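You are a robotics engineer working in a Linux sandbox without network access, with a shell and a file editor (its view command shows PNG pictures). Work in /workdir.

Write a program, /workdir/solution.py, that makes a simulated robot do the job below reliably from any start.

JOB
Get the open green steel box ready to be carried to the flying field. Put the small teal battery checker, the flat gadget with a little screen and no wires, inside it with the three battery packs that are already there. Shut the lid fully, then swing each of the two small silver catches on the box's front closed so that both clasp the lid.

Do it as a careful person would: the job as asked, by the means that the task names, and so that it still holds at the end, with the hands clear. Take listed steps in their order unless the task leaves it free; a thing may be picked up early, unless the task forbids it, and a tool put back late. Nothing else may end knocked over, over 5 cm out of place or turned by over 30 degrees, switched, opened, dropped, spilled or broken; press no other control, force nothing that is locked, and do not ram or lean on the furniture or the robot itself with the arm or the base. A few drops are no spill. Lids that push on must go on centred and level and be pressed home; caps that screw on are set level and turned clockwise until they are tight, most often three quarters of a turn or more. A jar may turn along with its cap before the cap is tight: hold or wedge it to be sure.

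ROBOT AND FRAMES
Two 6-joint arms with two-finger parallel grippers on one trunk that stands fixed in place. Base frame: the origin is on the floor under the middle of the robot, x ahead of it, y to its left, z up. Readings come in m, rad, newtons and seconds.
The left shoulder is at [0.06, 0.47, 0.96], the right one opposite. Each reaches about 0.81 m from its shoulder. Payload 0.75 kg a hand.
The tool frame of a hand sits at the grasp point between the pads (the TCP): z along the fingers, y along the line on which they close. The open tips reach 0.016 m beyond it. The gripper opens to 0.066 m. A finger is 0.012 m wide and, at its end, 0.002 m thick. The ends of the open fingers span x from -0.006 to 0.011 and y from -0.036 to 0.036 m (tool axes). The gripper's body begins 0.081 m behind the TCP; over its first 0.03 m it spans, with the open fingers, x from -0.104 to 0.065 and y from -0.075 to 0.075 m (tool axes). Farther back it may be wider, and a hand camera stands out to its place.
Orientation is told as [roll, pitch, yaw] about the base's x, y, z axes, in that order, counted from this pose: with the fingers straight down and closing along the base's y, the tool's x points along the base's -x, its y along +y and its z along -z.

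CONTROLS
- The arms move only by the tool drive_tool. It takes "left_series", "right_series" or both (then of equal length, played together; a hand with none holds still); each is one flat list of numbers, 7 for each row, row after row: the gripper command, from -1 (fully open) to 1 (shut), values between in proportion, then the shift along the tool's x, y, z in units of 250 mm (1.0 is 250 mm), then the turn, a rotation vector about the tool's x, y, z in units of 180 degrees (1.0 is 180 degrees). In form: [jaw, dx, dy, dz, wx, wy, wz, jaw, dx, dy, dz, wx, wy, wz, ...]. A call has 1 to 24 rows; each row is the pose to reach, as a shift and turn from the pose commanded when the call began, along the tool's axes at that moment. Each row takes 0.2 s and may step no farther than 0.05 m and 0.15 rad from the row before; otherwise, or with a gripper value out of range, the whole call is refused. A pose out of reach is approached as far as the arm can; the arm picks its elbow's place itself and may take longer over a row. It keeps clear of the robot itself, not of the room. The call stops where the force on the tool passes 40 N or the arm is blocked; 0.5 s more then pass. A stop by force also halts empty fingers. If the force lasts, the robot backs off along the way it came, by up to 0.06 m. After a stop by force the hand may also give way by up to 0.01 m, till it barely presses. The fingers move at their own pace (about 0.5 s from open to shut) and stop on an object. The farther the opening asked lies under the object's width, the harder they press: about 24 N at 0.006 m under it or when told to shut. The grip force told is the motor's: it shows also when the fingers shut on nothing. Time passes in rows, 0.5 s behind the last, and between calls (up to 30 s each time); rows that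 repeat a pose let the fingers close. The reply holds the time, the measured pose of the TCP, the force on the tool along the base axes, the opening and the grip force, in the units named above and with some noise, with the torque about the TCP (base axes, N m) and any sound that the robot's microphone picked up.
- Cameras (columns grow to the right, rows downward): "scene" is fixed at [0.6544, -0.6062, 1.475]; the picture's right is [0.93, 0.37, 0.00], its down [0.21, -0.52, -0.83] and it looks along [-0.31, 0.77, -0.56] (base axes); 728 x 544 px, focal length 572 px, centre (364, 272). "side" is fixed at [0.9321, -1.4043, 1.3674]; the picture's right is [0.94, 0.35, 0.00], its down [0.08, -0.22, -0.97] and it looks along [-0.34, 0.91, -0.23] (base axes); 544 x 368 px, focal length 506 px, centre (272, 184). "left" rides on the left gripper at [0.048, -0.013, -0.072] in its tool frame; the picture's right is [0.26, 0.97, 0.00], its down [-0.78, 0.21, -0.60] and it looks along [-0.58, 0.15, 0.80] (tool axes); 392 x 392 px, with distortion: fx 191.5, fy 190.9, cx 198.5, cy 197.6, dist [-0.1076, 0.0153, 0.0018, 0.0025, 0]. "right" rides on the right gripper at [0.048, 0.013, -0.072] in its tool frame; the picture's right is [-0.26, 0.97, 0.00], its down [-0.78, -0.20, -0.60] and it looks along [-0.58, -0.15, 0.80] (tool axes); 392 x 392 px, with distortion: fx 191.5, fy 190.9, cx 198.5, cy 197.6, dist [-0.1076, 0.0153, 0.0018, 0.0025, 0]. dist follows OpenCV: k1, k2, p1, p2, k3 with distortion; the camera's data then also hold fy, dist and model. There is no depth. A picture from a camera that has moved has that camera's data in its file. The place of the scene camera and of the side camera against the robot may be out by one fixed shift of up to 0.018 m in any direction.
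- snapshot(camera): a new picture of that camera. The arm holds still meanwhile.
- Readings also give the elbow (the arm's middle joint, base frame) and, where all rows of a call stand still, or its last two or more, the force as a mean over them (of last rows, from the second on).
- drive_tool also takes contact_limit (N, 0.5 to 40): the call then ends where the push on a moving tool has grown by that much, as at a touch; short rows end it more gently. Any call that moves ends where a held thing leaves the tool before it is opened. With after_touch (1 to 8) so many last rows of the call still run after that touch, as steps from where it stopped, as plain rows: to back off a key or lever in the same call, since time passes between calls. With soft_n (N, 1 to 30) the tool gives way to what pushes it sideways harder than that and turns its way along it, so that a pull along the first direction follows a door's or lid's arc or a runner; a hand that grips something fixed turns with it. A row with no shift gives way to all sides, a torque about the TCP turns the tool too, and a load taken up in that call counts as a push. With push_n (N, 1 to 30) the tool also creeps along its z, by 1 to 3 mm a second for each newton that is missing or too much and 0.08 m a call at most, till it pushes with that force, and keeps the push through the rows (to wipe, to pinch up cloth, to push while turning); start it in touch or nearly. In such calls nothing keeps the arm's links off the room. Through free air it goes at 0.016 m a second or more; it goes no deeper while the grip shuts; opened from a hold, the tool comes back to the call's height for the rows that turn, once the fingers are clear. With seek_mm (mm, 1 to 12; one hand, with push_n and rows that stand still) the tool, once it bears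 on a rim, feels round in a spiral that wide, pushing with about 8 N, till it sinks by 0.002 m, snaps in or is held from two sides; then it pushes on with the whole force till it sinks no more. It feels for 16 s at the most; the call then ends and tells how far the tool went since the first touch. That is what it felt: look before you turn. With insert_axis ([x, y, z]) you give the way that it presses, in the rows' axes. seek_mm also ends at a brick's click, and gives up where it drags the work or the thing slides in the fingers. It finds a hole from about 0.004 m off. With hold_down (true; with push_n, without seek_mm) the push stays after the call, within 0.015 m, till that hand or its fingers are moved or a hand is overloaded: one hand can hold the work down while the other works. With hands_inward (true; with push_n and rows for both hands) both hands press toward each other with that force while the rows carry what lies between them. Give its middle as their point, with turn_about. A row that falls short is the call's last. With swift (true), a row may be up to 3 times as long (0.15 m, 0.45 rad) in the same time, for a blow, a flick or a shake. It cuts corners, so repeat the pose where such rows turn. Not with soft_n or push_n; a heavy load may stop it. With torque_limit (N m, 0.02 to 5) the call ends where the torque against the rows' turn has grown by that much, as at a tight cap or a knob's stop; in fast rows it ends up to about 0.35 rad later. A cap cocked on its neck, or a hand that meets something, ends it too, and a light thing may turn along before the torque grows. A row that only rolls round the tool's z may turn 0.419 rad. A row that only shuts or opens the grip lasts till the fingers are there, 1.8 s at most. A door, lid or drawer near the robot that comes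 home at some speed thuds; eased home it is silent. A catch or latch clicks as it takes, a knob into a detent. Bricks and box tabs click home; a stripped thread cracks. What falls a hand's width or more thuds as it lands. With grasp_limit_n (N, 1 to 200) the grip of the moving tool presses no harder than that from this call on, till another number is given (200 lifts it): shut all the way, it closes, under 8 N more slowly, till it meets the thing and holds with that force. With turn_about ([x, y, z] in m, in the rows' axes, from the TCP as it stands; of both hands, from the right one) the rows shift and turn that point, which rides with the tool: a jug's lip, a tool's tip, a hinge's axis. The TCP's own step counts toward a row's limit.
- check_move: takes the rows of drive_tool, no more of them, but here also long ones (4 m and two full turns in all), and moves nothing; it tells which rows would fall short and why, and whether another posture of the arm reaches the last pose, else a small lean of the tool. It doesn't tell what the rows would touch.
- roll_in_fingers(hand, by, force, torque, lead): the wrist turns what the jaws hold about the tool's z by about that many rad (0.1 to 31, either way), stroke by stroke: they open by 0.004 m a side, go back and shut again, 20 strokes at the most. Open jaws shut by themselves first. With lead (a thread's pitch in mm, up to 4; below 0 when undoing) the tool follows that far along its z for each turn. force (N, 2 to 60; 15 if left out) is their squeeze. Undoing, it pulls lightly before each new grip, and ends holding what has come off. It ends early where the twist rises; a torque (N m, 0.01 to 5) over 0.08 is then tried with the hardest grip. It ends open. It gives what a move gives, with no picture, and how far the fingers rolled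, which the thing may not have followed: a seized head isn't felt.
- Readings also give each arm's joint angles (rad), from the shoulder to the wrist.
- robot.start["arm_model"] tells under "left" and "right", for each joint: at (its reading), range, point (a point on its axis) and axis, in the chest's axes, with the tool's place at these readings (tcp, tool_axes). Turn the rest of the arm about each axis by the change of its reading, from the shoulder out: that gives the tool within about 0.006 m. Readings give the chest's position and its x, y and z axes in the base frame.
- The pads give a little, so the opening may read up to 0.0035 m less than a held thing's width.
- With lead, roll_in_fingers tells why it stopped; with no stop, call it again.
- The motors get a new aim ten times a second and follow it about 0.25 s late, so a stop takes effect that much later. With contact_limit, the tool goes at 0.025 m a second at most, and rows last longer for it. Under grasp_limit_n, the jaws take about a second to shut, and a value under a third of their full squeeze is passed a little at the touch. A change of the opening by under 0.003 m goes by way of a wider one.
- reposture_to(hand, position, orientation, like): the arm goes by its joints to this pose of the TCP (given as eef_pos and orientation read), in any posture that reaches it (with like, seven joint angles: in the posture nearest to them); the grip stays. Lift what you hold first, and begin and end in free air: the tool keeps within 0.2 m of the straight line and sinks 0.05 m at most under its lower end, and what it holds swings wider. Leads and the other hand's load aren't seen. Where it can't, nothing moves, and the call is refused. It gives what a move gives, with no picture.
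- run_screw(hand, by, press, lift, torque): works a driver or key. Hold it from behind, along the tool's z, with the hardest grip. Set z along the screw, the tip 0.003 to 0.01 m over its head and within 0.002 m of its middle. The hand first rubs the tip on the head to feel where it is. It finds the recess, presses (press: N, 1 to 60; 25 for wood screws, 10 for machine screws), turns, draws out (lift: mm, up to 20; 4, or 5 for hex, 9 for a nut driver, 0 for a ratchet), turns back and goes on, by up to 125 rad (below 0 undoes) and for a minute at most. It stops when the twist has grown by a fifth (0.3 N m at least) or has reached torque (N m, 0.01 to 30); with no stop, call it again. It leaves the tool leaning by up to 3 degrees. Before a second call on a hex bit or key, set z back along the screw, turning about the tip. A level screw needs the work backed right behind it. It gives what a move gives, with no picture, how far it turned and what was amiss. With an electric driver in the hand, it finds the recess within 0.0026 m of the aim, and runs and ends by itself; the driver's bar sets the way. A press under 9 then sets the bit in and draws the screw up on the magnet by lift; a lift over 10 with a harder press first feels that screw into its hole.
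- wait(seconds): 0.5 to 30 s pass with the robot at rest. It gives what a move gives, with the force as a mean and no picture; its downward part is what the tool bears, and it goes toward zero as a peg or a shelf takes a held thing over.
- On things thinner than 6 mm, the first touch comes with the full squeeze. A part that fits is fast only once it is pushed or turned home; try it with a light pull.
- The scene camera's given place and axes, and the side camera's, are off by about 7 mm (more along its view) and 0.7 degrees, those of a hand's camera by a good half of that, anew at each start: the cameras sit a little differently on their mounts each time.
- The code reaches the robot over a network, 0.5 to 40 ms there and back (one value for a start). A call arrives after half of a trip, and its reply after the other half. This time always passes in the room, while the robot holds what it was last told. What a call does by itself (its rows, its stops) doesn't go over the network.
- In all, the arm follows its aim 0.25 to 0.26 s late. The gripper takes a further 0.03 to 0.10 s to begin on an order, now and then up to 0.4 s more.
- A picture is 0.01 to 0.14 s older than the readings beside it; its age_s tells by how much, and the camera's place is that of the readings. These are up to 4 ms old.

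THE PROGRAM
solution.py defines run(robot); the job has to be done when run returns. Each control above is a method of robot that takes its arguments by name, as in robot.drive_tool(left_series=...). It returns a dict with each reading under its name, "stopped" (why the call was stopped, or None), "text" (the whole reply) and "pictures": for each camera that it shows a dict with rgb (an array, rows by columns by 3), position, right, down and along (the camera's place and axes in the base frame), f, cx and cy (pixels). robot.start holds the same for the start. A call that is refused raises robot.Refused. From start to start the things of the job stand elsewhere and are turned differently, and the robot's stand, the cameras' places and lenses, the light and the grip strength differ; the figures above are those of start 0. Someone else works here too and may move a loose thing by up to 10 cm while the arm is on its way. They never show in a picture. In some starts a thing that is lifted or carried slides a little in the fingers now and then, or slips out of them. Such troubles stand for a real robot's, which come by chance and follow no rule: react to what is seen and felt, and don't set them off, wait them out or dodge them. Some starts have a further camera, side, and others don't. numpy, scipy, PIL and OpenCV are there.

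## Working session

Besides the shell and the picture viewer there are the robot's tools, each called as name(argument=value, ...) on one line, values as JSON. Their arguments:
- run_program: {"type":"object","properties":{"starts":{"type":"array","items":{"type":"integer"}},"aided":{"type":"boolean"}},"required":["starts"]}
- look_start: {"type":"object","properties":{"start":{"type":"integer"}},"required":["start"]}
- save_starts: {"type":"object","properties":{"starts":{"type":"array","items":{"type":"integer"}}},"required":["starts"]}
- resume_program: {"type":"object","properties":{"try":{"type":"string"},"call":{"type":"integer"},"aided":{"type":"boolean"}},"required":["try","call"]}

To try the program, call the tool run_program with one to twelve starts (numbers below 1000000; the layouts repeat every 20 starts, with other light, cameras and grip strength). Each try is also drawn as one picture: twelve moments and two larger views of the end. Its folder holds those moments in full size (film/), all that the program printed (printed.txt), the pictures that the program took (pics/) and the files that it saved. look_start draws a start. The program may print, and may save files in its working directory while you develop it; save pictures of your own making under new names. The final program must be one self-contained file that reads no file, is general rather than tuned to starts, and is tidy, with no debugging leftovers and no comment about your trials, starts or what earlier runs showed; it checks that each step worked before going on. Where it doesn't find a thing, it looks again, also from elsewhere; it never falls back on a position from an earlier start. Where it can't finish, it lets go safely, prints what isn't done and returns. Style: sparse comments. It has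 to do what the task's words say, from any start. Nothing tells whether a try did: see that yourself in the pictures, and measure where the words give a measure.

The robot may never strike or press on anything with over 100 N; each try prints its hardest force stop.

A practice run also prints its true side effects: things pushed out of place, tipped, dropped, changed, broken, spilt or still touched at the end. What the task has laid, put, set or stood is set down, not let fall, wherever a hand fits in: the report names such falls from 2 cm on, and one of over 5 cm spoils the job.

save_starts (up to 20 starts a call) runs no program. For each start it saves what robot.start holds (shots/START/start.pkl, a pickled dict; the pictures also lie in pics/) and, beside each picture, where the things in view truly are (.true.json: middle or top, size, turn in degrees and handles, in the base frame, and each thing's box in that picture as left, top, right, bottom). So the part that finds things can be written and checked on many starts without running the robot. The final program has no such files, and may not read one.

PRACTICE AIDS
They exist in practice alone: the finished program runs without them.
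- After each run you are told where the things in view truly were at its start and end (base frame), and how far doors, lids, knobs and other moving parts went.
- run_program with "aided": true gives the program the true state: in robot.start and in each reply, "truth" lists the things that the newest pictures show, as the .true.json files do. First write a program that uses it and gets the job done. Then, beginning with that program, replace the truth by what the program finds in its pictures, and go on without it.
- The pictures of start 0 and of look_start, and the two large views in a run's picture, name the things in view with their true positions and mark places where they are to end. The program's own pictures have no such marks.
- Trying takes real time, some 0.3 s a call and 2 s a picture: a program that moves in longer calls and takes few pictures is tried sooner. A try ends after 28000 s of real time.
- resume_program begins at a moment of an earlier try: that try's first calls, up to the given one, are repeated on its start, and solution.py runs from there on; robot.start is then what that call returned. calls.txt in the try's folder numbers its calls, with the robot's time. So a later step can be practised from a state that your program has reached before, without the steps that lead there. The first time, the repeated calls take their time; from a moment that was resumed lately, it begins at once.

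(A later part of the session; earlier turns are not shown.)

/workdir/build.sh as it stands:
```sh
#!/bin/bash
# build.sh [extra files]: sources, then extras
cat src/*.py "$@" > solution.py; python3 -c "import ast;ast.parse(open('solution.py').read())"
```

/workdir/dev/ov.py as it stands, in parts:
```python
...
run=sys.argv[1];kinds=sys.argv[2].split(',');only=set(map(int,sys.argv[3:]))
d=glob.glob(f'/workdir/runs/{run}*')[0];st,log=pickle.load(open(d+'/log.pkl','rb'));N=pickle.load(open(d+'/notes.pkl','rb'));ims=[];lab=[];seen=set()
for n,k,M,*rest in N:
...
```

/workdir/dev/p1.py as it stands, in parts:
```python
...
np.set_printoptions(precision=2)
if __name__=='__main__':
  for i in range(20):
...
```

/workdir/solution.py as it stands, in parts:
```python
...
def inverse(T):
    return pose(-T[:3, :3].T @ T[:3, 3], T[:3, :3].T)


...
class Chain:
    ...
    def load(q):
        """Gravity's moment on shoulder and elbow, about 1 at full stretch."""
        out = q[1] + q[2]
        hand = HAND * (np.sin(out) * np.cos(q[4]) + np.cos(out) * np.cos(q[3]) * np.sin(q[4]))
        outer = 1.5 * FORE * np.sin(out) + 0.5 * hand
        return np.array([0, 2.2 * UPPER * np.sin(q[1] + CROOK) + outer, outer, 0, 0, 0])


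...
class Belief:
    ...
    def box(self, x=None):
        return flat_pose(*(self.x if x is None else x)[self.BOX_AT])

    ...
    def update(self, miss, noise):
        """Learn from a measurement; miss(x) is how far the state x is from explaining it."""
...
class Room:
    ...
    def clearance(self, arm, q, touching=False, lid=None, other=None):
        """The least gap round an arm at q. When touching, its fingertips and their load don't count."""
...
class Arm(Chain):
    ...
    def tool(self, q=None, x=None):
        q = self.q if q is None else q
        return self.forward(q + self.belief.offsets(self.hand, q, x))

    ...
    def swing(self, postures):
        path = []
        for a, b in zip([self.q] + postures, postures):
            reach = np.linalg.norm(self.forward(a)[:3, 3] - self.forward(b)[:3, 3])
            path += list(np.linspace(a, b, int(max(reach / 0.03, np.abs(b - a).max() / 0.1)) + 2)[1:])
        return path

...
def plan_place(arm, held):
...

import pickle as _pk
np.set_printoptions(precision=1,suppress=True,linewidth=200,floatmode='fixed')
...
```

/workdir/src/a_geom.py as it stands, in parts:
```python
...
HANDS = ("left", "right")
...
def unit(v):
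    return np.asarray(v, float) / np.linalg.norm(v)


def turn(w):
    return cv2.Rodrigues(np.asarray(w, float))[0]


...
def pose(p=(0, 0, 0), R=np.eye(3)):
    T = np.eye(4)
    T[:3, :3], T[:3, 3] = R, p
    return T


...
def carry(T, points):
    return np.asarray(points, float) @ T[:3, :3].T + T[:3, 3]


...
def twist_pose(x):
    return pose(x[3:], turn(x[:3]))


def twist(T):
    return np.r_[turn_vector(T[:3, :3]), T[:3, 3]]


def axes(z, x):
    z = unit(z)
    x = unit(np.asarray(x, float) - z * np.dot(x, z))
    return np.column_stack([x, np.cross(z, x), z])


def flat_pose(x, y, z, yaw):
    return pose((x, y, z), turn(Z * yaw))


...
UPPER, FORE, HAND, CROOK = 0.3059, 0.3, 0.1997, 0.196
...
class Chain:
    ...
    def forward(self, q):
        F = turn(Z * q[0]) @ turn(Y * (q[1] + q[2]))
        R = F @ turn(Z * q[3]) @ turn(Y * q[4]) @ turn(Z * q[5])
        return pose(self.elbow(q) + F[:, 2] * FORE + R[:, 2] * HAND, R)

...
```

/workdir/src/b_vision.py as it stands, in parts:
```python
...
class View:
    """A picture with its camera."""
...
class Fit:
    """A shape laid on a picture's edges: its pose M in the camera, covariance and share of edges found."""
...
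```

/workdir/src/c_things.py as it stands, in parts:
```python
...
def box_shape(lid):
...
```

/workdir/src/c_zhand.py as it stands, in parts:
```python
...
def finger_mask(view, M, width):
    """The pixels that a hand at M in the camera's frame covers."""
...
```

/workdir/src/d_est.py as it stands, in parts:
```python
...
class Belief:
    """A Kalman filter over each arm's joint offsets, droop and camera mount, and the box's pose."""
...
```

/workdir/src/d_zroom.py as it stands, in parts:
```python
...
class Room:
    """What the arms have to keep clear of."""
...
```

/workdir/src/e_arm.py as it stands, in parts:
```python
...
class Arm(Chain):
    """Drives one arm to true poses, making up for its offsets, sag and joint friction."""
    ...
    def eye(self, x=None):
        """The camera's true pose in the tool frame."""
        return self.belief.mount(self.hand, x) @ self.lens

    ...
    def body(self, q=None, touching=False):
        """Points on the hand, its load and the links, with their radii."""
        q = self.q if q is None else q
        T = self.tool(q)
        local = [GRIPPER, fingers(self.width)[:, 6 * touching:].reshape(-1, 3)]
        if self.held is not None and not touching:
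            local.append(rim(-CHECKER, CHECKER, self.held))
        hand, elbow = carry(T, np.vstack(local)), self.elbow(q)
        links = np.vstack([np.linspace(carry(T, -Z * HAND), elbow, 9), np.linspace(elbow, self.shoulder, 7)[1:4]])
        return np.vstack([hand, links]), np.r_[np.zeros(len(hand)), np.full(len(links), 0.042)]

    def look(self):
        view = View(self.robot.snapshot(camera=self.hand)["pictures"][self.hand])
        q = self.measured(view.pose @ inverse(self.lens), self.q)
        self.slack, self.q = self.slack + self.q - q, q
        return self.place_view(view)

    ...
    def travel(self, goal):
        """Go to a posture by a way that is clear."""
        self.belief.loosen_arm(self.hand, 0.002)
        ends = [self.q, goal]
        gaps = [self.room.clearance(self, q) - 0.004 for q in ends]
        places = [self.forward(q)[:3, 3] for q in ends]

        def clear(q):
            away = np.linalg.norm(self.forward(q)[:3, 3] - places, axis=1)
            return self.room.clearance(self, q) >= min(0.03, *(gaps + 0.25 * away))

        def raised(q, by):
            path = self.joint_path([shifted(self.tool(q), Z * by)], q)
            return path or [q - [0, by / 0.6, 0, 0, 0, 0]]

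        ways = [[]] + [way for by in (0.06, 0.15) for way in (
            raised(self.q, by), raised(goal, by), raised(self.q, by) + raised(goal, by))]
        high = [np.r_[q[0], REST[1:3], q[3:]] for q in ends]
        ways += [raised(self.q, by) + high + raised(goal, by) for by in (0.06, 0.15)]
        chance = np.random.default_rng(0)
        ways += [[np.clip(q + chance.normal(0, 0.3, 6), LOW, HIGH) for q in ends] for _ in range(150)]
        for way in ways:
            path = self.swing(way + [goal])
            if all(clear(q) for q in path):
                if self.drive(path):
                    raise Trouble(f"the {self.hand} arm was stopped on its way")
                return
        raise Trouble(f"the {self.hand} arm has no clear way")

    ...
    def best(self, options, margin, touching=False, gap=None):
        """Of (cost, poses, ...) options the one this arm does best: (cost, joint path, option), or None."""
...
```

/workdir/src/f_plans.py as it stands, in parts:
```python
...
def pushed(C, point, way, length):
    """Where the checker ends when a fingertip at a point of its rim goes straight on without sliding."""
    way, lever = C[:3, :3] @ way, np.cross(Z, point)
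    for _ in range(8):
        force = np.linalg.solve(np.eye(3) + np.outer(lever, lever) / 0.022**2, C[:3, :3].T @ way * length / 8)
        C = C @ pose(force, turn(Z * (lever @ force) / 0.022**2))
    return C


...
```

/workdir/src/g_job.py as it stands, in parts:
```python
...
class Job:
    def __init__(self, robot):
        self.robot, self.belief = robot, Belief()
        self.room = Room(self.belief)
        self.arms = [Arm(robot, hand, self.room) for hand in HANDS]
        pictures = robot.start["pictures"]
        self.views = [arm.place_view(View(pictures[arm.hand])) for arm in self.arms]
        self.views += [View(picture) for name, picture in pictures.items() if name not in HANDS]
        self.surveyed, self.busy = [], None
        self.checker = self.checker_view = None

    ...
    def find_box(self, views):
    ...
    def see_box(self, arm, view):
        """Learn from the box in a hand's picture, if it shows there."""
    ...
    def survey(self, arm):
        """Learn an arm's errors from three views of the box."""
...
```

```bash
cd /workdir; for s in 6 10 16; do echo == $s; uniq -f1 runs/008_start$s/notes.txt | cut -c1-170; done; echo == 7; head -50 runs/008_start7/notes.txt | cut -c1-170
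```

```text
== 6
[3] box right 0.86 375
[3]    miss [45.2 -1.5 10.9 -2.0 -0.6  7.7] surprise 1.5
[5] box right 0.85 323
[5]    miss [-17.4   6.8  14.5  -5.4  -6.6  -2.6] surprise 1.9
[7] box right 0.89 412
[7]    miss [ 6.3 -5.6 -1.0  2.9  1.8 -0.8] surprise 1.6
[9] lying 0.95 69 [ 665.3 -156.5  751.8] yaw 48 ([0.656, -0.16, 0.761], -42.0, 0)
[9] lying 0.16 12 [ 661.3 -167.5  757.9] yaw 0 ([0.656, -0.16, 0.761], -42.0, 0)
[14] box left 0.78 288
[14]    miss [10.4 -5.4 10.4  4.9 12.9  1.3] surprise 0.8
[16] box left 0.88 292
[16]    miss [-1.8 -2.7  1.7 -0.1 -0.8 -0.2] surprise 0.7
[19] box left 0.85 402
[19]    miss [ 6.3  1.3 -0.4 -0.3  0.5 -0.7] surprise 0.9
[20] pick ('6.0', [array([  54.1,    0.0, -171.7])])
[23] lying 0.91 107 [ 660.9 -153.4  748.9] yaw 49 ([0.656, -0.16, 0.761], -42.0, 0)
[23] lying 0.92 108 [ 660.9 -153.4  748.9] yaw 49 ([0.656, -0.16, 0.761], -42.0, 0)
[25] lying 0.85 122 [ 661.2 -153.8  750.7] yaw 49 ([0.656, -0.16, 0.761], -42.0, 0)
[26] at right [-1.8  3.7 -0.8  2.3 -0.4 -1.2] [-27.6, -11.6, 9.5]
[27] gripped right 0.0428 31.5
[29] held 0.92 121 [ 659.6 -152.0  801.6] yaw 47 change [ -2.2  30.8 -27.9   2.4   1.4   3.7] ([0.654, -0.158, 0.81], -43.0, 0)
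[29] handover ('2.0', [array([ 61.6,   0.0, 169.1])])
[31] held 0.87 116 [502.7 -31.9 917.7] yaw 89 change [ -2.9  15.1 -12.9  -0.2   0.2   1.7] ([0.497, -0.035, 0.923], -1.0, 2)
[34] held 1.00 68 [501.3 -27.4 920.0] yaw 89 change [ 23.3 -39.5  -1.4   4.5   1.4   2.4] ([0.496, -0.035, 0.924], 0.0, 2)
[35] at left [ 4.0  8.2 -7.2  4.7  0.9  4.9] [-20.0, 15.5, -3.0]
[36] held 0.96 67 [502.7 -29.2 918.7] yaw 93 change [ -3.0 -65.3  60.3   2.7   0.0   1.1] ([0.496, -0.035, 0.925], 0.0, 2)
[37] at left [ 9.5  1.8 -8.9  2.0 -1.1  1.4] [-9.5, 9.4, 1.7]
[38] gripped left 0.0432 30.9
[42] held 0.76 61 [500.5 -30.1 916.0] yaw -89 change [ -3.8  -3.7 -31.9  -0.2  -1.0   0.1] ([0.495, -0.036, 0.922], 0.0, 2)
[42] place ('1.2', [np.float64(0.11), np.float64(0.0), np.float64(0.0)])
[42] trouble the left arm has no clear way
[42] place ('1.2', [np.float64(0.11), np.float64(0.0), np.float64(0.0)])
[42] trouble the left arm has no clear way
[42] place ('1.2', [np.float64(0.11), np.float64(0.0), np.float64(0.0)])
[42] trouble the left arm has no clear way
[42] place ('1.2', [np.float64(0.11), np.float64(0.0), np.float64(0.0)])
[42] trouble the left arm has no clear way
[42] place ('1.2', [np.float64(0.11), np.float64(0.0), np.float64(0.0)])
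[42] trouble the left arm has no clear way
[42] place ('1.2', [np.float64(0.11), np.float64(0.0), np.float64(0.0)])
[42] trouble the left arm has no clear way
[42] place ('1.2', [np.float64(0.11), np.float64(0.0), np.float64(0.0)])
[42] trouble the left arm has no clear way
[42] place ('1.2', [np.float64(0.11), np.float64(0.0), np.float64(0.0)])
[42] trouble the left arm has no clear way
[42] place ('1.2', [np.float64(0.11), np.float64(0.0), np.float64(0.0)])
[42] trouble the left arm has no clear way
[42] place ('1.2', [np.float64(0.11), np.float64(0.0), np.float64(0.0)])
[42] trouble the left arm has no clear way
[42] place ('1.2', [np.float64(0.11), np.float64(0.0), np.float64(0.0)])
[42] trouble the left arm has no clear way
[42] place ('1.2', [np.float64(0.11), np.float64(0.0), np.float64(0.0)])
[42] trouble the left arm has no clear way
== 10
[3] box right 0.81 301
[3]    miss [-69.9   1.5  21.7  13.7  -8.4 -15.0] surprise 2.1
[5] box right 0.85 359
[5]    miss [ -9.1 -16.9  -6.6   1.7  -0.8  -1.3] surprise 2.0
[7] box right 0.87 362
[7]    miss [ 2.6  1.3 -1.3  0.7 -0.1  1.0] surprise 0.8
[9] lying 0.99 67 [ 495.6 -329.6  748.6] yaw 140 ([0.501, -0.341, 0.761], 50.0, 0)
[9] lying 0.18 14 [ 513.2 -343.3  757.9] yaw -6 ([0.501, -0.341, 0.761], 50.0, 0)
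[9] pick ('0.5', [array([0.0, 0.0, 0.0])])
[11] lying 1.00 105 [ 495.4 -332.1  749.9] yaw 140 ([0.501, -0.341, 0.761], 50.0, 0)
[11] lying 0.99 104 [ 495.4 -332.1  749.9] yaw -40 ([0.501, -0.341, 0.761], 50.0, 0)
[13] lying 0.99 118 [ 496.2 -331.4  750.7] yaw 140 ([0.501, -0.341, 0.761], 50.0, 0)
[13] lying 0.99 118 [ 496.2 -331.5  750.7] yaw -40 ([0.501, -0.341, 0.761], 50.0, 0)
[14] at right [-0.6  1.6  1.6 -0.7 -1.4 -0.1] [1.1, 0.2, 6.2]
[15] gripped right 0.043 29.4
[17] held 0.99 96 [ 495.1 -332.4  799.9] yaw -40 change [-19.6  -0.2   5.0  -0.1  -1.8   0.4] ([0.5, -0.342, 0.81], 50.0, 1)
[17] place ('0.4', [np.float64(0.1), np.float64(0.0), np.float64(0.0)])
[20] held 0.88 102 [437.5 -83.8 895.2] yaw -91 change [39.9 11.0 -0.4 -0.4  0.2  0.4] ([0.445, -0.093, 0.905], -1.0, 1)
[20] box right 0.78 80
[20]    miss [-41.9 -26.3 -20.5  -9.3   0.9  -0.8] surprise 6.6
[22] at right [-0.6 -0.6 -2.2  1.0 -0.3  0.3] [0.6, 0.5, 4.2]
[24] at right [-4.1  1.8  3.6  0.6 -0.7 -0.5] [3.3, 2.6, 7.5]
[30] lying 1.00 66 [424.0 -93.3 751.9] yaw 88 ([0.441, -0.101, 0.764], 0.0, 0)
[30] lying 1.00 66 [424.0 -93.3 751.8] yaw -92 ([0.441, -0.101, 0.764], 0.0, 0)
[34] box right 0.86 329
[34]    miss [-14.2 -25.1  -9.8   9.2  -4.1  -2.6] surprise 3.9
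[34] lid right ((np.float64(-0.8726646259971648), np.float64(0.6108652381980153)), np.float64(-0.5235987755982988), 1)
[38] None ['heard: thud']
[41] box right 0.92 307
[41]    miss [-5.2 -2.2  5.4 -4.6 -2.9 -0.3] surprise 2.5
[44] box right 0.98 308
[44]    miss [16.3 15.7 -3.9  0.2  7.5  3.2] surprise 3.9
[44] catch right (np.float64(0.5235987755982988), np.float64(0.4363323129985824), 1)
[55] box right 0.86 279
[55]    miss [-6.3 -8.6  3.8  2.0 -3.2 -2.2] surprise 2.3
[58] box right 0.96 298
[58]    miss [16.9 15.5  3.7 -0.5  1.4  2.7] surprise 4.0
[58] catch right (np.float64(0.5235987755982988), np.float64(0.08726646259971647), 1)
[70] box right 0.89 247
[70]    miss [-2.0 -7.9 -7.3  1.6 -2.9 -3.6] surprise 2.6
== 16
[4] box right 0.89 338
[4]    miss [ 0.6  5.0 23.8  7.8 -2.4  1.5] surprise 0.7
[6] box right 0.81 354
[6]    miss [-16.7 -13.2  -7.2   2.2  -2.5  -1.7] surprise 2.1
[8] box right 0.90 414
[8]    miss [ 1.8 -4.0 -1.0  0.4 -0.3 -1.0] surprise 0.9
[11] lying 0.78 56 [604.3 -74.5 752.2] yaw 108 ([0.605, -0.074, 0.761], -161.0, 0)
[11] lying 0.35 28 [613.0 -65.2 760.3] yaw 16 ([0.605, -0.074, 0.761], -161.0, 0)
[14] box left 0.84 381
[14]    miss [-25.1   1.7  93.2 -15.8   3.5  -8.1] surprise 2.5
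[16] box left 0.86 342
[16]    miss [ 1.5 -7.8  3.0  0.6 -0.6  1.8] surprise 1.2
[18] box left 0.83 375
[18]    miss [-3.3 -2.1  0.7  0.5  1.4 -1.6] surprise 1.5
[19] pick ('7.7', [array([-11.7,  38.7,  17.4])])
[21] lying 1.00 86 [605.9 -76.7 752.5] yaw 108 ([0.605, -0.074, 0.761], -161.0, 0)
[21] lying 0.98 84 [606.0 -77.4 752.9] yaw -72 ([0.605, -0.074, 0.761], -161.0, 0)
[23] lying 0.99 143 [606.5 -79.2 755.4] yaw 108 ([0.605, -0.074, 0.761], -161.0, 0)
[23] lying 0.99 143 [606.5 -79.1 755.3] yaw -72 ([0.605, -0.074, 0.761], -161.0, 0)
[24] at right [-6.5  4.9 -3.2  0.2  1.3 -1.1] [-22.2, -9.5, 5.9]
[25] gripped right 0.0441 32.6
[27] held 0.98 115 [607.9 -72.7 804.8] yaw 94 change [  -6.1    1.8 -245.3    6.0   -5.4   -0.2] ([0.606, -0.068, 0.811], -175.0, 1)
[27] handover ('1.3', [array([ 46.6,   0.0, 173.9])])
[30] held 0.89 99 [462.0  -2.6 915.9] yaw 106 change [ 0.8 44.4 20.7  0.4  0.3  0.4] ([0.46, 0.0, 0.922], -164.0, 1)
[32] held 0.89 64 [462.9   3.7 917.6] yaw 105 change [  9.1 -54.1 -18.7   5.6  -2.5   2.0] ([0.46, 0.001, 0.922], -164.0, 1)
[33] at left [-1.2  2.4  1.5 -1.0  1.6 -1.0] [-13.3, 13.1, -1.4]
[34] held 0.88 78 [462.8   3.0 916.6] yaw 106 change [ -1.8 -44.7 -13.6   5.1  -2.3   1.0] ([0.46, 0.001, 0.922], -164.0, 1)
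[35] at left [ 9.3  2.4 -6.7  1.8 -2.1  2.9] [-3.0, 2.8, 3.6]
[36] gripped left 0.0429 32.7
[40] held 0.92 87 [460.8   2.8 914.1] yaw -75 change [-7.5  7.3 -7.9  0.2 -1.9  0.1] ([0.459, 0.001, 0.919], -164.0, 1)
[40] place ('0.4', [np.float64(0.1), np.float64(0.0), np.float64(0.0)])
[42] held 0.89 84 [541.4   5.6 901.2] yaw -46 change [13.1  7.1  5.7  0.9  0.4 -0.7] ([0.538, 0.004, 0.907], -135.0, 1)
[42] box left 0.42 66
[44] at left [-3.5 -1.1 -1.8 -1.7  0.1 -1.7] [3.9, -2.7, 5.4]
[46] at left [  2.1 -10.0   3.4  -5.2  -1.3  -1.4] [-13.0, 13.9, 8.6]
[51] lying 0.78 46 [542.8   0.6 758.8] yaw 135 ([0.537, 0.001, 0.764], -135.0, 0)
[51] lying 0.78 46 [542.8   0.6 758.8] yaw -45 ([0.537, 0.001, 0.764], -135.0, 0)
[56] box left 0.81 319
[56]    miss [ 1.2 -7.8 -2.9  1.9 -1.4  1.0] surprise 0.9
[56] lid left ((np.float64(0.0), np.float64(0.6108652381980153)), np.float64(0.5235987755982988), -1)
[61] None ['heard: thud']
[64] box left 0.96 314
[64]    miss [ 9.8  2.1  4.8 -1.6  0.4  0.6] surprise 2.1
[68] box left 0.96 300
[68]    miss [ 3.7  0.3 -2.1  0.8  0.1  0.4] surprise 0.9
[68] catch left (np.float64(0.5235987755982988), np.float64(0.08726646259971647), 1)
[80] box left 0.95 240
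[80]    miss [ 3.3  1.9 16.7  1.8  2.1  0.0] surprise 3.5
[84] box right 0.96 243
[84]    miss [ 0.5  0.5 17.5  2.0 -0.5  0.7] surprise 2.9
[84] catch right (np.float64(0.5235987755982988), np.float64(0.08726646259971647), -1)
[94] box right 0.92 267
[94]    miss [-0.9  5.4  5.6 -0.3 -2.1 -0.2] surprise 1.5
== 7
[4] box right 0.87 307
[4]    miss [ 9.2 -8.3 42.4 -4.5  0.6  5.8] surprise 1.0
[6] box right 0.91 394
[6]    miss [-29.5  10.1  14.3  -9.0  -6.2  -7.2] surprise 3.1
[8] box right 0.88 408
[8]    miss [28.9  6.2 -4.1  0.5  5.3  6.0] surprise 2.2
[11] lying 0.99 73 [ 725.8 -204.8  753.2] yaw 86 ([0.723, -0.213, 0.761], 176.0, 0)
[11] lying 0.48 38 [ 734.5 -216.8  757.9] yaw -4 ([0.723, -0.213, 0.761], 176.0, 0)
[14] box left 0.83 379
[14]    miss [ 63.8  -8.0 -43.5   4.7  16.8   6.7] surprise 2.0
[16] box left 0.94 391
[16]    miss [ 2.8 -8.2  4.7  0.1 -1.3  0.8] surprise 1.7
[18] box left 0.82 373
[18]    miss [ 0.5  1.2 -2.1  0.4  1.2 -0.9] surprise 1.1
[19] pick None
[19] nudge -0.2932475726230279 [[-0.3  0.9  0.3  0.0]
 [ 0.6  0.4 -0.6  0.0]
 [-0.7 -0.0 -0.7  0.0]] [23.1 14.0 13.0]
[21] lying 0.16 15 [ 702.4 -208.4  753.1] yaw 90 ([0.691, -0.152, 0.761], 178.0, 0)
[23] lying 1.00 64 [ 682.3 -121.9  753.9] yaw 88 ([0.68, -0.129, 0.761], 178.0, 0)
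[23] lying 0.00 0 [ 725.8 -204.8  753.2] yaw 86 ([0.68, -0.129, 0.761], 178.0, 0)
[23] pick None
[23] nudge -0.26355995785830333 [[-0.4  0.9  0.3 -0.0]
 [ 0.7  0.5 -0.5  0.0]
 [-0.6 -0.0 -0.8  0.0]] [-8.3 14.3 13.7]
[26] lying 0.89 68 [ 684.5 -122.1  755.0] yaw 88 ([0.68, -0.129, 0.761], 178.0, 0)
[26] lying 0.68 50 [ 687.1 -118.1  752.2] yaw 87 ([0.68, -0.129, 0.761], 178.0, 0)
[36] lying 1.00 58 [686.1 -86.0 754.1] yaw 82 ([0.684, -0.092, 0.761], 172.0, 0)
[36] lying 0.39 28 [ 681.5 -121.9  753.6] yaw 82 ([0.684, -0.092, 0.761], 172.0, 0)
[36] pick None
[36] nudge 0.3916252720522885 [[-0.4  0.8  0.4 -0.1]
 [ 0.5  0.6 -0.5  0.0]
 [-0.7 -0.0 -0.7  0.0]] [-9.9 14.5 13.0]
[39] lying 0.89 68 [689.5 -85.1 755.0] yaw 82 ([0.684, -0.092, 0.761], 172.0, 0)
[39] lying 0.88 67 [689.6 -85.0 755.0] yaw 82 ([0.684, -0.092, 0.761], 172.0, 0)
[50] lying 0.98 57 [693.6 -47.0 751.6] yaw 79 ([0.691, -0.054, 0.761], 169.0, 0)
[50] lying 0.39 28 [685.9 -82.9 753.7] yaw 79 ([0.691, -0.054, 0.761], 169.0, 0)
[50] pick None
[50] trouble the checker cannot be gripped where it lies
[52] lying 1.00 72 [693.2 -47.7 753.8] yaw 79 ([0.691, -0.054, 0.761], 169.0, 0)
[52] lying 1.00 72 [693.3 -47.8 753.8] yaw 79 ([0.691, -0.054, 0.761], 169.0, 0)
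[52] pick None
[52] trouble the checker cannot be gripped where it lies
[55] lying 0.99 71 [693.0 -48.0 753.6] yaw 79 ([0.691, -0.054, 0.761], 169.0, 0)
[55] lying 0.96 69 [693.1 -47.9 753.4] yaw 79 ([0.691, -0.054, 0.761], 169.0, 0)
[55] pick None
[55] trouble the checker cannot be gripped where it lies
[58] lying 0.99 71 [693.0 -47.8 753.5] yaw 79 ([0.691, -0.054, 0.761], 169.0, 0)
[58] lying 0.97 70 [693.0 -47.8 753.6] yaw 79 ([0.691, -0.054, 0.761], 169.0, 0)
[58] pick None
```

```bash
cd /workdir; cat > dev/again.py <<'E'
"""Replay a try offline with its own solution.py up to a call; returns the namespace and the job."""
import glob,pickle,sys,os,numpy as np,gc
class Done(BaseException): pass
def again(run,upto=None):
    d=glob.glob(f'/workdir/runs/{run}*')[0];st,log=pickle.load(open(d+'/log.pkl','rb'));src=open(d+'/solution.py').read();src=src[:src.index('import pickle as _pk')]
    ns={'note':lambda *a:None};exec(src,ns);jobs=[];init=ns['Job'].__init__
    def spy(self,r): jobs.append(self);init(self,r)
    ns['Job'].__init__=spy
    class Rb:
        start=st;Refused=Exception;k=0
        def __getattr__(s,n):
            def g(**kw):
                if s.k>=(len(log) if upto is None else upto): raise Done
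                assert log[s.k][0]==n,(s.k,n);s.k+=1;return log[s.k-1][2]
            return g
    try: ns['run'](Rb())
    except Done: pass
    except ns['Trouble'] as e: print('Trouble',e)
    return ns,jobs[0]
E
cat > /tmp/a.py <<'E'
from dev.again import *
ns,job=again('008_start6');globals().update(ns);np.set_printoptions(precision=2,suppress=True)
L=job.arms[0];p=plan_place(L,L.held);print(L.q,p[1][0],[round(job.room.clearance(L,q),3) for q in L.swing([p[1][0]])],job.room.clearance(L,L.q))
print(L.held,inverse(job.belief.box())@L.tool(),inverse(job.belief.box())@p[2][1][0],p[2][2:])
E
cp /tmp/a.py dev/a.py; python3 -m dev.a | tail -20
```

```text
Trying again: the left arm has no clear way.
Trying again: the left arm has no clear way.
Trying again: the left arm has no clear way.
Trying again: the left arm has no clear way.
Trying again: the left arm has no clear way.
Trying again: the left arm has no clear way.
Trying again: the left arm has no clear way.
Trying again: the left arm has no clear way.
Trouble the checker could not be put into the box
[-0.7   0.84  0.81 -0.54  1.07  1.  ] [-0.77  0.91  0.77 -0.04  0.76  0.05] [np.float64(0.025), np.float64(0.025), np.float64(0.024), np.float64(0.024), np.float64(0.024), np.float64(0.024), np.float64(0.023), np.float64(0.023), np.float64(0.023), np.float64(0.023)] 0.02545189346230404
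[[-0.77 -0.03 -0.64 -0.01]
 [-0.04  1.   -0.   -0.  ]
 [ 0.64  0.02 -0.77  0.02]
 [ 0.    0.    0.    1.  ]] [[-0.59  0.68  0.44  0.03]
 [ 0.54  0.74 -0.4  -0.04]
 [-0.6   0.   -0.8   0.18]
 [ 0.    0.    0.    1.  ]] [[-0.77 -0.    0.64  0.08]
 [-0.    1.   -0.   -0.  ]
 [-0.64 -0.   -0.77  0.16]
 [ 0.    0.    0.    1.  ]] (0.107, np.float64(0.0), np.float64(0.0))
```

```bash
cd /workdir; python3 - <<'E'
s=open('/workdir/src/e_arm.py').read()
s=s.replace("links = np.vstack([np.linspace(carry(T, -Z * HAND), elbow, 9), np.linspace(elbow, self.shoulder, 7)[1:4]])","links = np.linspace(carry(T, -Z * HAND), elbow, 9)")
old=s[s.index("        def clear(q):"):s.index("        def raised(q, by):")]
s=s.replace(old,'''        def clear(q, margin):
            away = np.linalg.norm(self.forward(q)[:3, 3] - places, axis=1)
            return self.room.clearance(self, q) >= min(margin, *(gaps + 8 * margin * away))

''')
s=s.replace('''        for way in ways:
            path = self.swing(way + [goal])
            if all(clear(q) for q in path):''','''        for margin, way in itertools.product((0.03, 0.012), ways):
            path = self.swing(way + [goal])
            if all(clear(q, margin) for q in path):''')
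open('/workdir/src/e_arm.py','w').write(s)
s=open('/workdir/src/f_plans.py').read()
s=s.replace("0.022**2","0.04**2")
open('/workdir/src/f_plans.py','w').write(s)
E
cat > dev/e5.py <<'E'
def run(robot):
    job=Job(robot);job.find_box(job.views);rng=np.random.default_rng(1)
    for arm in job.arms:
        job.survey(arm);n=0
        for t in range(3000):
            B=job.belief.box();target=carry(B,(rng.uniform(-.08,.08),rng.uniform(-.08,0),0.08))
            R=axes((*rng.uniform(-1,1,2),-1),turn(Z*rng.uniform(0,6.3))[:,0]);ray=R@unit((-0.33,0,1))
            if (B[:3,:3].T@ray)[1]<0.1 or ray[2]>-0.3: continue
            T=pose(target-ray*rng.uniform(.2,.3)-R@arm.lens[:3,3],R);p=arm.best([(0,[T])],0.03)
            if not p: continue
            try: arm.travel(p[1][0])
            except Trouble: continue
            job.see_box(arm,arm.look());n+=1
            if n==16: break
E
./build.sh dev/e5.py dev/hook.py
```

```text
(no output)
```

run_program(starts=[10,7,18,32], aided=true)

```text
start 10: the program ran to its end; ended at 239 s after 96 calls; force stops 0; side effects: none; picture: runs/009_start10/film.png
truly, at the start (base frame, m): battery checker middle [0.501, -0.341, 0.761], turned 50.0 degrees; battery safety box middle [0.445, 0.005, 0.805], turned -91.0 degrees; safety box lid middle [0.563, 0.003, 0.952], turned to 105.0 degrees (shut 0.0, open 105.0); left box catch middle [0.348, 0.1, 0.823], turned to 60.0 degrees (shut 0.0, open 60.0); right box catch middle [0.344, -0.086, 0.823], turned to 60.0 degrees (shut 0.0, open 60.0); battery pack middle [0.43, 0.078, 0.77], turned -90.0 degrees; red battery wire middle [0.424, 0.002, 0.761]; black battery wire middle [0.434, 0.002, 0.761]; battery pack middle [0.471, 0.083, 0.765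], turned -91.0 degrees; red battery wire middle [0.464, 0.016, 0.761]; orange pack's plug middle [0.429, -0.043, 0.757], turned 180.0 degrees; black battery wire middle [0.474, 0.016, 0.761]
truly, at the end (base frame, m): battery checker middle [0.501, -0.341, 0.761], turned 50.0 degrees; battery safety box middle [0.445, 0.005, 0.805], turned -91.0 degrees; safety box lid middle [0.563, 0.003, 0.952], turned to 105.0 degrees (shut 0.0, open 105.0); left box catch middle [0.348, 0.1, 0.823], turned to 60.0 degrees (shut 0.0, open 60.0); right box catch middle [0.344, -0.086, 0.823], turned to 60.0 degrees (shut 0.0, open 60.0); orange pack's plug middle [0.429, -0.043, 0.757], turned 180.0 degrees; red battery wire middle [0.424, 0.002, 0.761]; black battery wire middle [0.434, 0.002, 0.761]; purple pack's plug middle [0.468, -0.028, 0.757], turned 179.0 degrees; red battery wire middle [0.464, 0.016, 0.761]; black battery wire middle [0.474, 0.016, 0.761]; green pack's plug middle [0.508, -0.018, 0.757], turned 178.0 degrees; battery pack middle [0.43, 0.078, 0.77], turned -90.0 degrees; red battery wire middle [0.504, 0.026, 0.761]; black battery wire middle [0.514, 0.026, 0.761]; battery pack middle [0.471, 0.083, 0.765], turned -91.0 degrees
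truly, parts that move: safety box lid turns from 0 (shut) to 105 (open) degrees: 105 at the start, 105 to 105 on the way, 105 at the end; left box catch turns from 0 (shut) to 60 (open) degrees: 60 at the start, 60 to 60 on the way, 60 at the end; right box catch turns from 0 (shut) to 60 (open) degrees: 60 at the start, 60 to 60 on the way, 60 at the end

start 7: the program ran to its end; ended at 189 s after 89 calls; force stops 0; side effects: none; picture: runs/009_start7/film.png
truly, at the start (base frame, m): battery checker middle [0.723, -0.213, 0.761], turned 176.0 degrees; battery safety box middle [0.502, 0.113, 0.805], turned -45.0 degrees; safety box lid middle [0.585, 0.197, 0.952], turned to 105.0 degrees (shut 0.0, open 105.0); left box catch middle [0.366, 0.109, 0.823], turned to 60.0 degrees (shut 0.0, open 60.0); right box catch middle [0.498, -0.023, 0.823], turned to 60.0 degrees (shut 0.0, open 60.0); battery pack middle [0.438, 0.153, 0.77], turned -44.0 degrees; battery pack middle [0.463, 0.186, 0.765], turned -45.0 degrees; battery pack middle [0.488, 0.219, 0.765], turned -46.0 degrees; red battery wire middle [0.49, 0.096, 0.761]; red battery wire middle [0.507, 0.134, 0.761]; black battery wire middle [0.497, 0.103, 0.761]; black battery wire middle [0.515, 0.142, 0.761]
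truly, at the end (base frame, m): battery checker middle [0.723, -0.213, 0.761], turned 176.0 degrees; battery safety box middle [0.502, 0.113, 0.805], turned -45.0 degrees; safety box lid middle [0.585, 0.197, 0.952], turned to 105.0 degrees (shut 0.0, open 105.0); left box catch middle [0.366, 0.109, 0.823], turned to 60.0 degrees (shut 0.0, open 60.0); right box catch middle [0.498, -0.023, 0.823], turned to 60.0 degrees (shut 0.0, open 60.0); red battery wire middle [0.49, 0.096, 0.761]; battery pack middle [0.438, 0.153, 0.77], turned -44.0 degrees; black battery wire middle [0.497, 0.103, 0.761]; orange pack's plug middle [0.525, 0.069, 0.757], turned -134.0 degrees; red battery wire middle [0.507, 0.134, 0.761]; black battery wire middle [0.515, 0.142, 0.761]; battery pack middle [0.463, 0.186, 0.765], turned -45.0 degrees; purple pack's plug middle [0.542, 0.107, 0.757], turned -135.0 degrees; red battery wire middle [0.528, 0.17, 0.761]; green pack's plug middle [0.562, 0.142, 0.757], turned -136.0 degrees; black battery wire middle [0.535, 0.178, 0.761]
truly, parts that move: safety box lid turns from 0 (shut) to 105 (open) degrees: 105 at the start, 105 to 105 on the way, 105 at the end; left box catch turns from 0 (shut) to 60 (open) degrees: 60 at the start, 60 to 60 on the way, 60 at the end; right box catch turns from 0 (shut) to 60 (open) degrees: 60 at the start, 60 to 60 on the way, 60 at the end; rear right motor turns from 0 (shut) to 360 (open) degrees: -0 at the start, -0 to -0 on the way, -0 at the end; front battery strap turns from -20 (shut) to 20 (open) degrees: 0 at the start, 0 to 0 on the way, 0 at the end; rear battery strap turns from -20 (shut) to 20 (open) degrees: 0 at the start, 0 to 0 on the way, 0 at the end; front right motor turns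 from 0 (shut) to 360 (open) degrees: -0 at the start, -0 to -0 on the way, -0 at the end; carton lid turns from 0 (shut) to 150 (open) degrees: -0 at the start, -0 to -0 on the way, -0 at the end

start 18: the program ran to its end; ended at 248 s after 98 calls; force stops 0; side effects: none; picture: runs/009_start18/film.png
truly, at the start (base frame, m): battery checker middle [0.483, -0.316, 0.761], turned 133.0 degrees; battery safety box middle [0.433, 0.034, 0.805], turned -86.0 degrees; safety box lid middle [0.551, 0.043, 0.952], turned to 105.0 degrees (shut 0.0, open 105.0); left box catch middle [0.327, 0.119, 0.823], turned to 60.0 degrees (shut 0.0, open 60.0); right box catch middle [0.341, -0.067, 0.823], turned to 60.0 degrees (shut 0.0, open 60.0); battery pack middle [0.41, 0.105, 0.77], turned -84.0 degrees; red battery wire middle [0.413, 0.029, 0.761]; battery pack middle [0.451, 0.115, 0.765], turned -86.0 degrees; black battery wire middle [0.423, 0.03, 0.761]; orange pack's plug middle [0.422, -0.015, 0.757], turned -175.0 degrees; red battery wire middle [0.451, 0.047, 0.761]; black battery wire middle [0.461, 0.047, 0.761]; battery pack middle [0.491, 0.124, 0.765], turned -87.0 degrees
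truly, at the end (base frame, m): battery checker middle [0.483, -0.316, 0.761], turned 133.0 degrees; battery safety box middle [0.433, 0.034, 0.805], turned -86.0 degrees; safety box lid middle [0.551, 0.043, 0.952], turned to 105.0 degrees (shut 0.0, open 105.0); left box catch middle [0.327, 0.119, 0.823], turned to 60.0 degrees (shut 0.0, open 60.0); right box catch middle [0.341, -0.067, 0.823], turned to 60.0 degrees (shut 0.0, open 60.0); orange pack's plug middle [0.422, -0.015, 0.757], turned -175.0 degrees; red battery wire middle [0.413, 0.029, 0.761]; black battery wire middle [0.423, 0.03, 0.761]; purple pack's plug middle [0.46, 0.003, 0.757], turned -175.0 degrees; red battery wire middle [0.451, 0.047, 0.761]; black battery wire middle [0.461, 0.047, 0.761]; battery pack middle [0.41, 0.105, 0.77], turned -84.0 degrees; green pack's plug middle [0.498, 0.017, 0.757], turned -176.0 degrees; red battery wire middle [0.49, 0.061, 0.761]; battery pack middle [0.451, 0.115, 0.765], turned -86.0 degrees; black battery wire middle [0.5, 0.062, 0.761]
truly, parts that move: safety box lid turns from 0 (shut) to 105 (open) degrees: 105 at the start, 105 to 105 on the way, 105 at the end; left box catch turns from 0 (shut) to 60 (open) degrees: 60 at the start, 60 to 60 on the way, 60 at the end; right box catch turns from 0 (shut) to 60 (open) degrees: 60 at the start, 60 to 60 on the way, 60 at the end

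start 32: the program ran to its end; ended at 260 s after 102 calls; force stops 0; side effects: none; picture: runs/009_start32/film.png
truly, at the start (base frame, m): battery checker middle [0.463, -0.26, 0.761], turned 171.0 degrees; battery safety box middle [0.424, 0.05, 0.805], turned -93.0 degrees; safety box lid middle [0.542, 0.044, 0.952], turned to 105.0 degrees (shut 0.0, open 105.0); left box catch middle [0.329, 0.148, 0.823], turned to 60.0 degrees (shut 0.0, open 60.0); right box catch middle [0.32, -0.038, 0.823], turned to 60.0 degrees (shut 0.0, open 60.0); orange pack's plug middle [0.407, 0.003, 0.757], turned 178.0 degrees; red battery wire middle [0.403, 0.047, 0.761]; black battery wire middle [0.413, 0.047, 0.761]; battery pack middle [0.411, 0.124, 0.77], turned -92.0 degrees; purple pack's plug middle [0.446, 0.016, 0.757], turned 177.0 degrees; red battery wire middle [0.443, 0.06, 0.761]
truly, at the end (base frame, m): battery checker middle [0.463, -0.26, 0.761], turned 171.0 degrees; battery safety box middle [0.424, 0.05, 0.805], turned -93.0 degrees; safety box lid middle [0.542, 0.044, 0.952], turned to 105.0 degrees (shut 0.0, open 105.0); left box catch middle [0.329, 0.148, 0.823], turned to 60.0 degrees (shut 0.0, open 60.0); right box catch middle [0.32, -0.038, 0.823], turned to 60.0 degrees (shut 0.0, open 60.0); orange pack's plug middle [0.407, 0.003, 0.757], turned 178.0 degrees; red battery wire middle [0.403, 0.047, 0.761]; black battery wire middle [0.413, 0.047, 0.761]; purple pack's plug middle [0.446, 0.016, 0.757], turned 177.0 degrees; red battery wire middle [0.443, 0.06, 0.761]; black battery wire middle [0.454, 0.06, 0.761]; green pack's plug middle [0.486, 0.025, 0.757], turned 176.0 degrees; battery pack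 middle [0.411, 0.124, 0.77], turned -92.0 degrees; red battery wire middle [0.484, 0.069, 0.761]; black battery wire middle [0.494, 0.069, 0.761]; battery pack middle [0.452, 0.128, 0.765], turned -93.0 degrees
truly, parts that move: safety box lid turns from 0 (shut) to 105 (open) degrees: 105 at the start, 105 to 105 on the way, 105 at the end; left box catch turns from 0 (shut) to 60 (open) degrees: 60 at the start, 60 to 60 on the way, 60 at the end; right box catch turns from 0 (shut) to 60 (open) degrees: 60 at the start, 60 to 60 on the way, 60 at the end; pitch stick turns from -25 (shut) to 25 (open) degrees: 0 at the start, 0 to 0 on the way, 0 at the end; throttle stick turns from -25 (shut) to 25 (open) degrees: -25 at the start, -25 to -25 on the way, -25 at the end; pitch stick gimbal turns from -22 (shut) to 22 (open) degrees: -0 at the start, -0 to -0 on the way, -0 at the end; throttle stick gimbal turns from -22 (shut) to 22 (open) degrees: -0 at the start, -0 to -0 on the way, -0 at the end
```

```bash
cd /workdir; cat > dev/k1.py <<'E'
from dev.cur import *
from scipy.optimize import least_squares
import matplotlib;matplotlib.use('Agg')
E
python3 -c "import matplotlib" 2>&1; cat > dev/k1.py <<'E'
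from dev.cur import *
from scipy.optimize import least_squares
def data(run):
    d=glob.glob(f'/workdir/runs/{run}*')[0];st,log=pickle.load(open(d+'/log.pkl','rb'));N=pickle.load(open(d+'/notes.pkl','rb'))
    class Rb: start=st
    room=Room(Belief());arms={h:Arm(Rb,h,room) for h in HANDS};D=[];prev={}
    for n,k,M,*rest in N:
        if k!='box': continue
        name,kw,r=log[n-1];h=kw['camera'];v=View(r['pictures'][h]);a=arms[h];lid,q,x=rest
        v.hidden=finger_mask(v,inverse(a.eye(x)),0.066);f=Fit(v,box_shape(lid),M,np.diag([.08]*3+[.03]*3)**2,0,(3,2.5))
        if f.share>0.7 and f.count>150: D.append((h,q,f.M,f.cov,np.sign(q-prev.get(h,q)),x,n))
        prev[h]=q
    b=[t for t in st['truth'] if t['name']=='battery safety box'][0];B=np.array([*b['centre'][:2],0.75,np.radians(b['yaw'])])
    return arms,D,B
def torques(a,q):
    F=turn(Z*q[0])@turn(Y*(q[1]+q[2]));F4=F@turn(Z*q[3]);R=F4@turn(Y*q[4])@turn(Z*q[5])
    m=np.cross(R[:,2],-Z);return np.array([m@F[:,2],m@F4[:,1],np.cross(R[:,0],-Z)@R[:,2]])
def models():
    e=np.eye(6)
    base=lambda a,q,s:[*e,e[1]*a.load(q)[1],e[2]*a.load(q)[2]];S=[25,15,20,45,25,25,8,8]
    yield 'base',base,S
    yield '+wrist droop',lambda a,q,s:base(a,q,s)+list(e[3:]*torques(a,q)[:,None]),S+[10]*3
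    yield '+wrist sign',lambda a,q,s:base(a,q,s)+list(e[3:]*np.tanh(torques(a,q)*8)[:,None]),S+[10]*3
    yield '+direction',lambda a,q,s:base(a,q,s)+list(e*s[:,None]),S+[8]*6
    yield '+scale',lambda a,q,s:base(a,q,s)+list(e*q[:,None]),S+[15]*6
    yield '+sincos',lambda a,q,s:base(a,q,s)+list(e*np.sin(q)[:,None])+list(e*np.cos(q)[:,None]),S+[10]*12
    yield '+sincos2',lambda a,q,s:base(a,q,s)+list(e*np.sin(2*q)[:,None])+list(e*np.cos(2*q)[:,None]),S+[10]*12
FLOOR=np.diag([0.002]*3+[0.0005]*3)**2
def solve(arms,D,B,f,S,extra=None):
    n=len(S)+6;SS=np.r_[S,6,6,6,4,4,4]*1e-3;Fm=[np.array(f(arms[d[0]],d[1],d[4])).T for d in D];W=[np.linalg.inv(np.linalg.cholesky(d[3]+FLOOR)) for d in D]
    def miss(x,k):
        h,q,M=D[k][:3];a=arms[h];p=x[n*HANDS.index(h):][:n]
        return twist(inverse(M)@inverse(a.forward(q+Fm[k]@p[:-6])@twist_pose(p[-6:])@a.lens)@flat_pose(*(B+x[-4:])))
    def res(x): return np.concatenate([x[:n]/SS,x[n:2*n]/SS,x[-4:]/[.0005,.0005,.0002,.005]]+[W[k]@miss(x,k) for k in range(len(D))])
    r=least_squares(res,np.zeros(2*n+4),x_scale=0.01,max_nfev=8);return r,np.array([miss(r.x,k) for k in range(len(D))]),n
if __name__=='__main__':
  for run in sys.argv[1:]:
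    arms,D,B=data(run);print(run,len(D))
    for name,f,S in models():
        r,m,n=solve(arms,D,B,f,S);print('  %-14s cost %6.0f rms'%(name,2*r.cost),np.sqrt((m**2).mean(0))*1000,*(['L',r.x[:n]*1000,'R',r.x[n:2*n]*1000] if name=='base' else ['L',r.x[6:n-6]*1000,'R',r.x[n+6:2*n-6]*1000]))
E
python3 -m dev.k1 009_start10 009_start7 009_start18 009_start32
```

```text
Traceback (most recent call last):
  File "<string>", line 1, in <module>
    import matplotlib
ModuleNotFoundError: No module named 'matplotlib'
009_start10 38
  base           cost    818 rms [10.2  9.3  4.7  1.5  1.0  1.1] L [ 13.6  -4.0   1.7 -37.7   8.8   9.7   3.8  -3.9  -6.8   4.7   0.6   0.6  -3.5   2.1] R [-30.9 -18.4  22.3  82.6  -2.7 -62.2   6.4  -7.4   0.7  -2.5  -3.6   1.9   5.1  -6.3]
  +wrist droop   cost    798 rms [9.9 9.6 4.5 1.5 1.0 1.1] L [ 3.7 -3.4 -0.5 -0.2 -2.0] R [ 6.3 -7.7 -5.6  0.3 -1.4]
  +wrist sign    cost    791 rms [9.8 9.7 4.5 1.5 1.0 1.1] L [ 3.7 -2.5 -0.4 -0.4 -0.7] R [ 5.5 -3.8 -3.1 -0.6 -0.5]
  +direction     cost    790 rms [9.9 9.3 4.4 1.5 1.0 1.1] L [ 2.8 -5.6  0.0 -0.0 -0.5  0.4 -0.2  0.6] R [ 4.5 -7.1  0.3 -0.1 -0.6  1.3  0.7  1.3]
  +scale         cost    770 rms [9.6 9.4 4.4 1.5 1.0 1.1] L [-4.4 -6.3  5.6  4.1 -1.4  0.4 -2.3  0.1] R [-10.0  -9.0   1.0   8.0  -2.0   4.6  -1.3   0.6]
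  +sincos        cost    746 rms [9.2 9.4 4.4 1.4 0.9 1.1] L [-6.7 -5.8  3.3  7.1  3.9  1.3 -4.0  0.0  5.5  3.4  2.0  5.8  0.8  0.7] R [-7.3 -7.3 -5.2  2.9  4.3  6.6 -7.8  1.3 -3.9 -8.8  3.2 -2.4 -3.4  2.3]
  +sincos2       cost    744 rms [9.2 9.4 4.7 1.4 0.9 1.1] L [-9.3 -4.1 -0.9  5.9  0.7  0.3  0.1 -0.7  4.1  0.2 -0.6  1.9  2.0 -1.2] R [-7.1 -5.3 -3.2 -0.4  1.3  3.3 -3.0  0.9  1.3 -5.8 -2.7  1.3  1.6  0.9]
009_start7 38
  base           cost    223 rms [3.3 3.7 3.0 0.6 0.6 0.5] L [-25.9   7.1  -8.9  64.5   6.3  12.3   0.4   0.5   5.9   1.1   0.7  -4.0   0.5  -0.1] R [-11.3 -11.9   9.2  46.5 -15.4 -85.4   4.9  -2.4  -0.9   2.4  -4.9   0.9   1.9  -2.2]
  +wrist droop   cost    217 rms [3.3 3.8 3.0 0.6 0.5 0.5] L [ 0.2 -1.7  1.5  2.1 -2.2] R [ 4.2  0.2  0.2 -2.5 -0.2]
  +wrist sign    cost    217 rms [3.3 3.8 3.0 0.6 0.6 0.5] L [ 0.2 -3.5  0.4  1.0 -0.7] R [ 5.1 -1.6  0.6 -0.6  0.1]
  +direction     cost    214 rms [3.3 3.7 2.9 0.6 0.5 0.5] L [ 0.1  4.5  0.1  0.2  0.4 -0.4  0.7  0.8] R [ 4.0 -3.0  0.3 -0.1 -0.2  0.2  0.2 -0.2]
  +scale         cost    206 rms [3.3 3.7 2.9 0.6 0.5 0.5] L [ 3.3  2.0 -2.8 -3.2 -0.6 -1.3  1.4  0.1] R [-0.5 -0.5  5.5  3.5  0.8 -1.1  2.4 -0.1]
  +sincos        cost    190 rms [3.2 3.8 2.7 0.5 0.5 0.5] L [-0.1  0.7 -2.0 -1.6  6.3  1.0  2.8  0.1 -2.6 -1.1 -0.1  3.3 -1.3  1.0] R [-1.4 -0.7  9.0  3.8  1.7 -1.4 -1.3  0.3 -0.4 -1.6  0.0  3.0 -3.9 -0.8]
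  +sincos2       cost    186 rms [3.2 3.8 2.7 0.5 0.5 0.5] L [ 1.2  0.6 -2.1 -2.8  0.0  0.8 -1.0 -1.0 -3.0 -0.9 -3.2  0.7 -1.7 -0.1] R [-2.6  0.7  1.8  4.5 -0.8 -1.1 -1.8  0.2 -3.9 -1.4 -0.4  0.5 -0.9 -0.3]
009_start18 37
  base           cost    552 rms [7.3 6.1 3.3 1.2 1.2 1.2] L [-2.9  6.5 -6.0  8.5 11.1 13.6 -2.7 -1.6  0.1  3.2  0.8  2.3  0.4 -3.3] R [-4.2 -4.7  2.9 -4.6 20.7  7.1  1.8  2.0  2.2  7.6  0.4  2.8  3.4 -2.6]
  +wrist droop   cost    543 rms [7.2 6.0 3.4 1.1 1.2 1.2] L [-2.4 -4.5 -0.6  1.4  0.2] R [ 2.4 -1.8 -3.3  2.0  2.5]
  +wrist sign    cost    530 rms [7.1 5.8 3.6 1.1 1.2 1.2] L [-2.4 -4.3 -0.1  0.7 -0.4] R [ 1.8  1.0 -3.0 -0.2  2.5]
  +direction     cost    531 rms [7.2 5.9 3.2 1.2 1.2 1.2] L [-2.4 -1.4 -0.2 -0.1 -0.3 -0.7 -0.4 -0.1] R [ 1.9 -2.2 -0.6 -0.7 -0.7  0.3 -0.7 -0.5]
  +scale         cost    522 rms [7.4 6.0 3.2 1.1 1.1 1.2] L [-9.1 -7.1 -0.7 -0.8 -4.6  0.4 -1.9  0.2] R [ -5.8   0.6 -10.1  -2.0  -4.1   2.1  -2.1  -0.5]
  +sincos        cost    504 rms [7.1 5.9 3.3 1.1 1.0 1.2] L [-10.2  -6.6   6.0  -0.1  -1.0   0.9  -2.0  -0.8  -6.6   6.0   5.7  -2.3   1.5   1.3] R [ -0.0   1.8 -13.3  -7.3  -3.3   3.5   2.0  -1.8   4.6  -2.6   4.2  -2.3   3.9   1.1]
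  +sincos2       cost    497 rms [7.1 5.9 3.1 1.1 1.0 1.2] L [-8.6 -5.1  3.7 -0.1  4.0 -0.1  0.2 -2.4 -0.7  4.6 -0.1 -0.4  1.9 -0.6] R [ 5.0  2.1 -0.5 -6.6  2.1  2.2  0.0  0.2  7.4 -0.8 -1.0 -0.7  0.7  0.1]
009_start32 37
  base           cost    563 rms [8.7 7.5 3.3 0.7 1.1 1.1] L [ 26.1  -4.3   1.3 -66.6  19.0 -23.6   0.6  -3.4  -8.1   4.6  -1.4  -5.8  -2.6   0.6] R [ 20.6   8.7  -3.0 -67.2   5.8 -97.9  -3.5  -0.4  -1.9  -4.4  -5.6  -8.9  -0.8  -1.9]
  +wrist droop   cost    546 rms [8.6 7.7 3.0 0.7 1.1 1.1] L [ 1.0 -2.0  2.6 -0.4 -0.3] R [-2.7 -4.0 -2.7  3.7 -1.8]
  +wrist sign    cost    548 rms [8.6 7.7 3.1 0.7 1.1 1.1] L [ 1.0 -2.4  1.5 -0.1 -0.2] R [-4.0 -1.9 -1.3  0.8 -0.6]
  +direction     cost    535 rms [8.6 7.6 2.9 0.7 1.1 1.1] L [ 1.6 -0.9  0.3 -0.1  0.2 -0.9  1.0  0.0] R [-2.9 -2.9  0.1 -0.1  0.4  0.9  0.4  1.6]
  +scale         cost    516 rms [8.5 7.8 3.0 0.6 1.0 1.1] L [-5.1  0.8  3.5  5.8  2.1 -2.0  3.7 -0.1] R [ 1.6 -3.2 -2.0 -1.8  0.5  2.5 -2.2  0.9]
  +sincos        cost    486 rms [8.2 7.8 3.1 0.6 0.9 1.0] L [-4.0  2.8 -0.7  6.7 -0.8 -2.4  0.7 -0.3  4.9  1.8 -2.9  0.3 -4.6  0.0] R [  1.3  -0.6  -2.7  -2.5   3.3   6.5  -4.1   2.3  -0.7   1.3   0.8 -15.9   1.6   1.6]
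  +sincos2       cost    488 rms [8.3 7.6 3.2 0.6 0.9 1.0] L [-3.9  6.4 -0.7  5.3 -2.6 -2.2 -1.4 -0.8  2.6  0.9  1.5  1.4 -2.4 -0.2] R [ 2.2  0.4 -2.8 -2.4  0.9  3.7 -0.8 -1.4  3.2  0.9 -2.4 -3.2  2.5  1.3]
```

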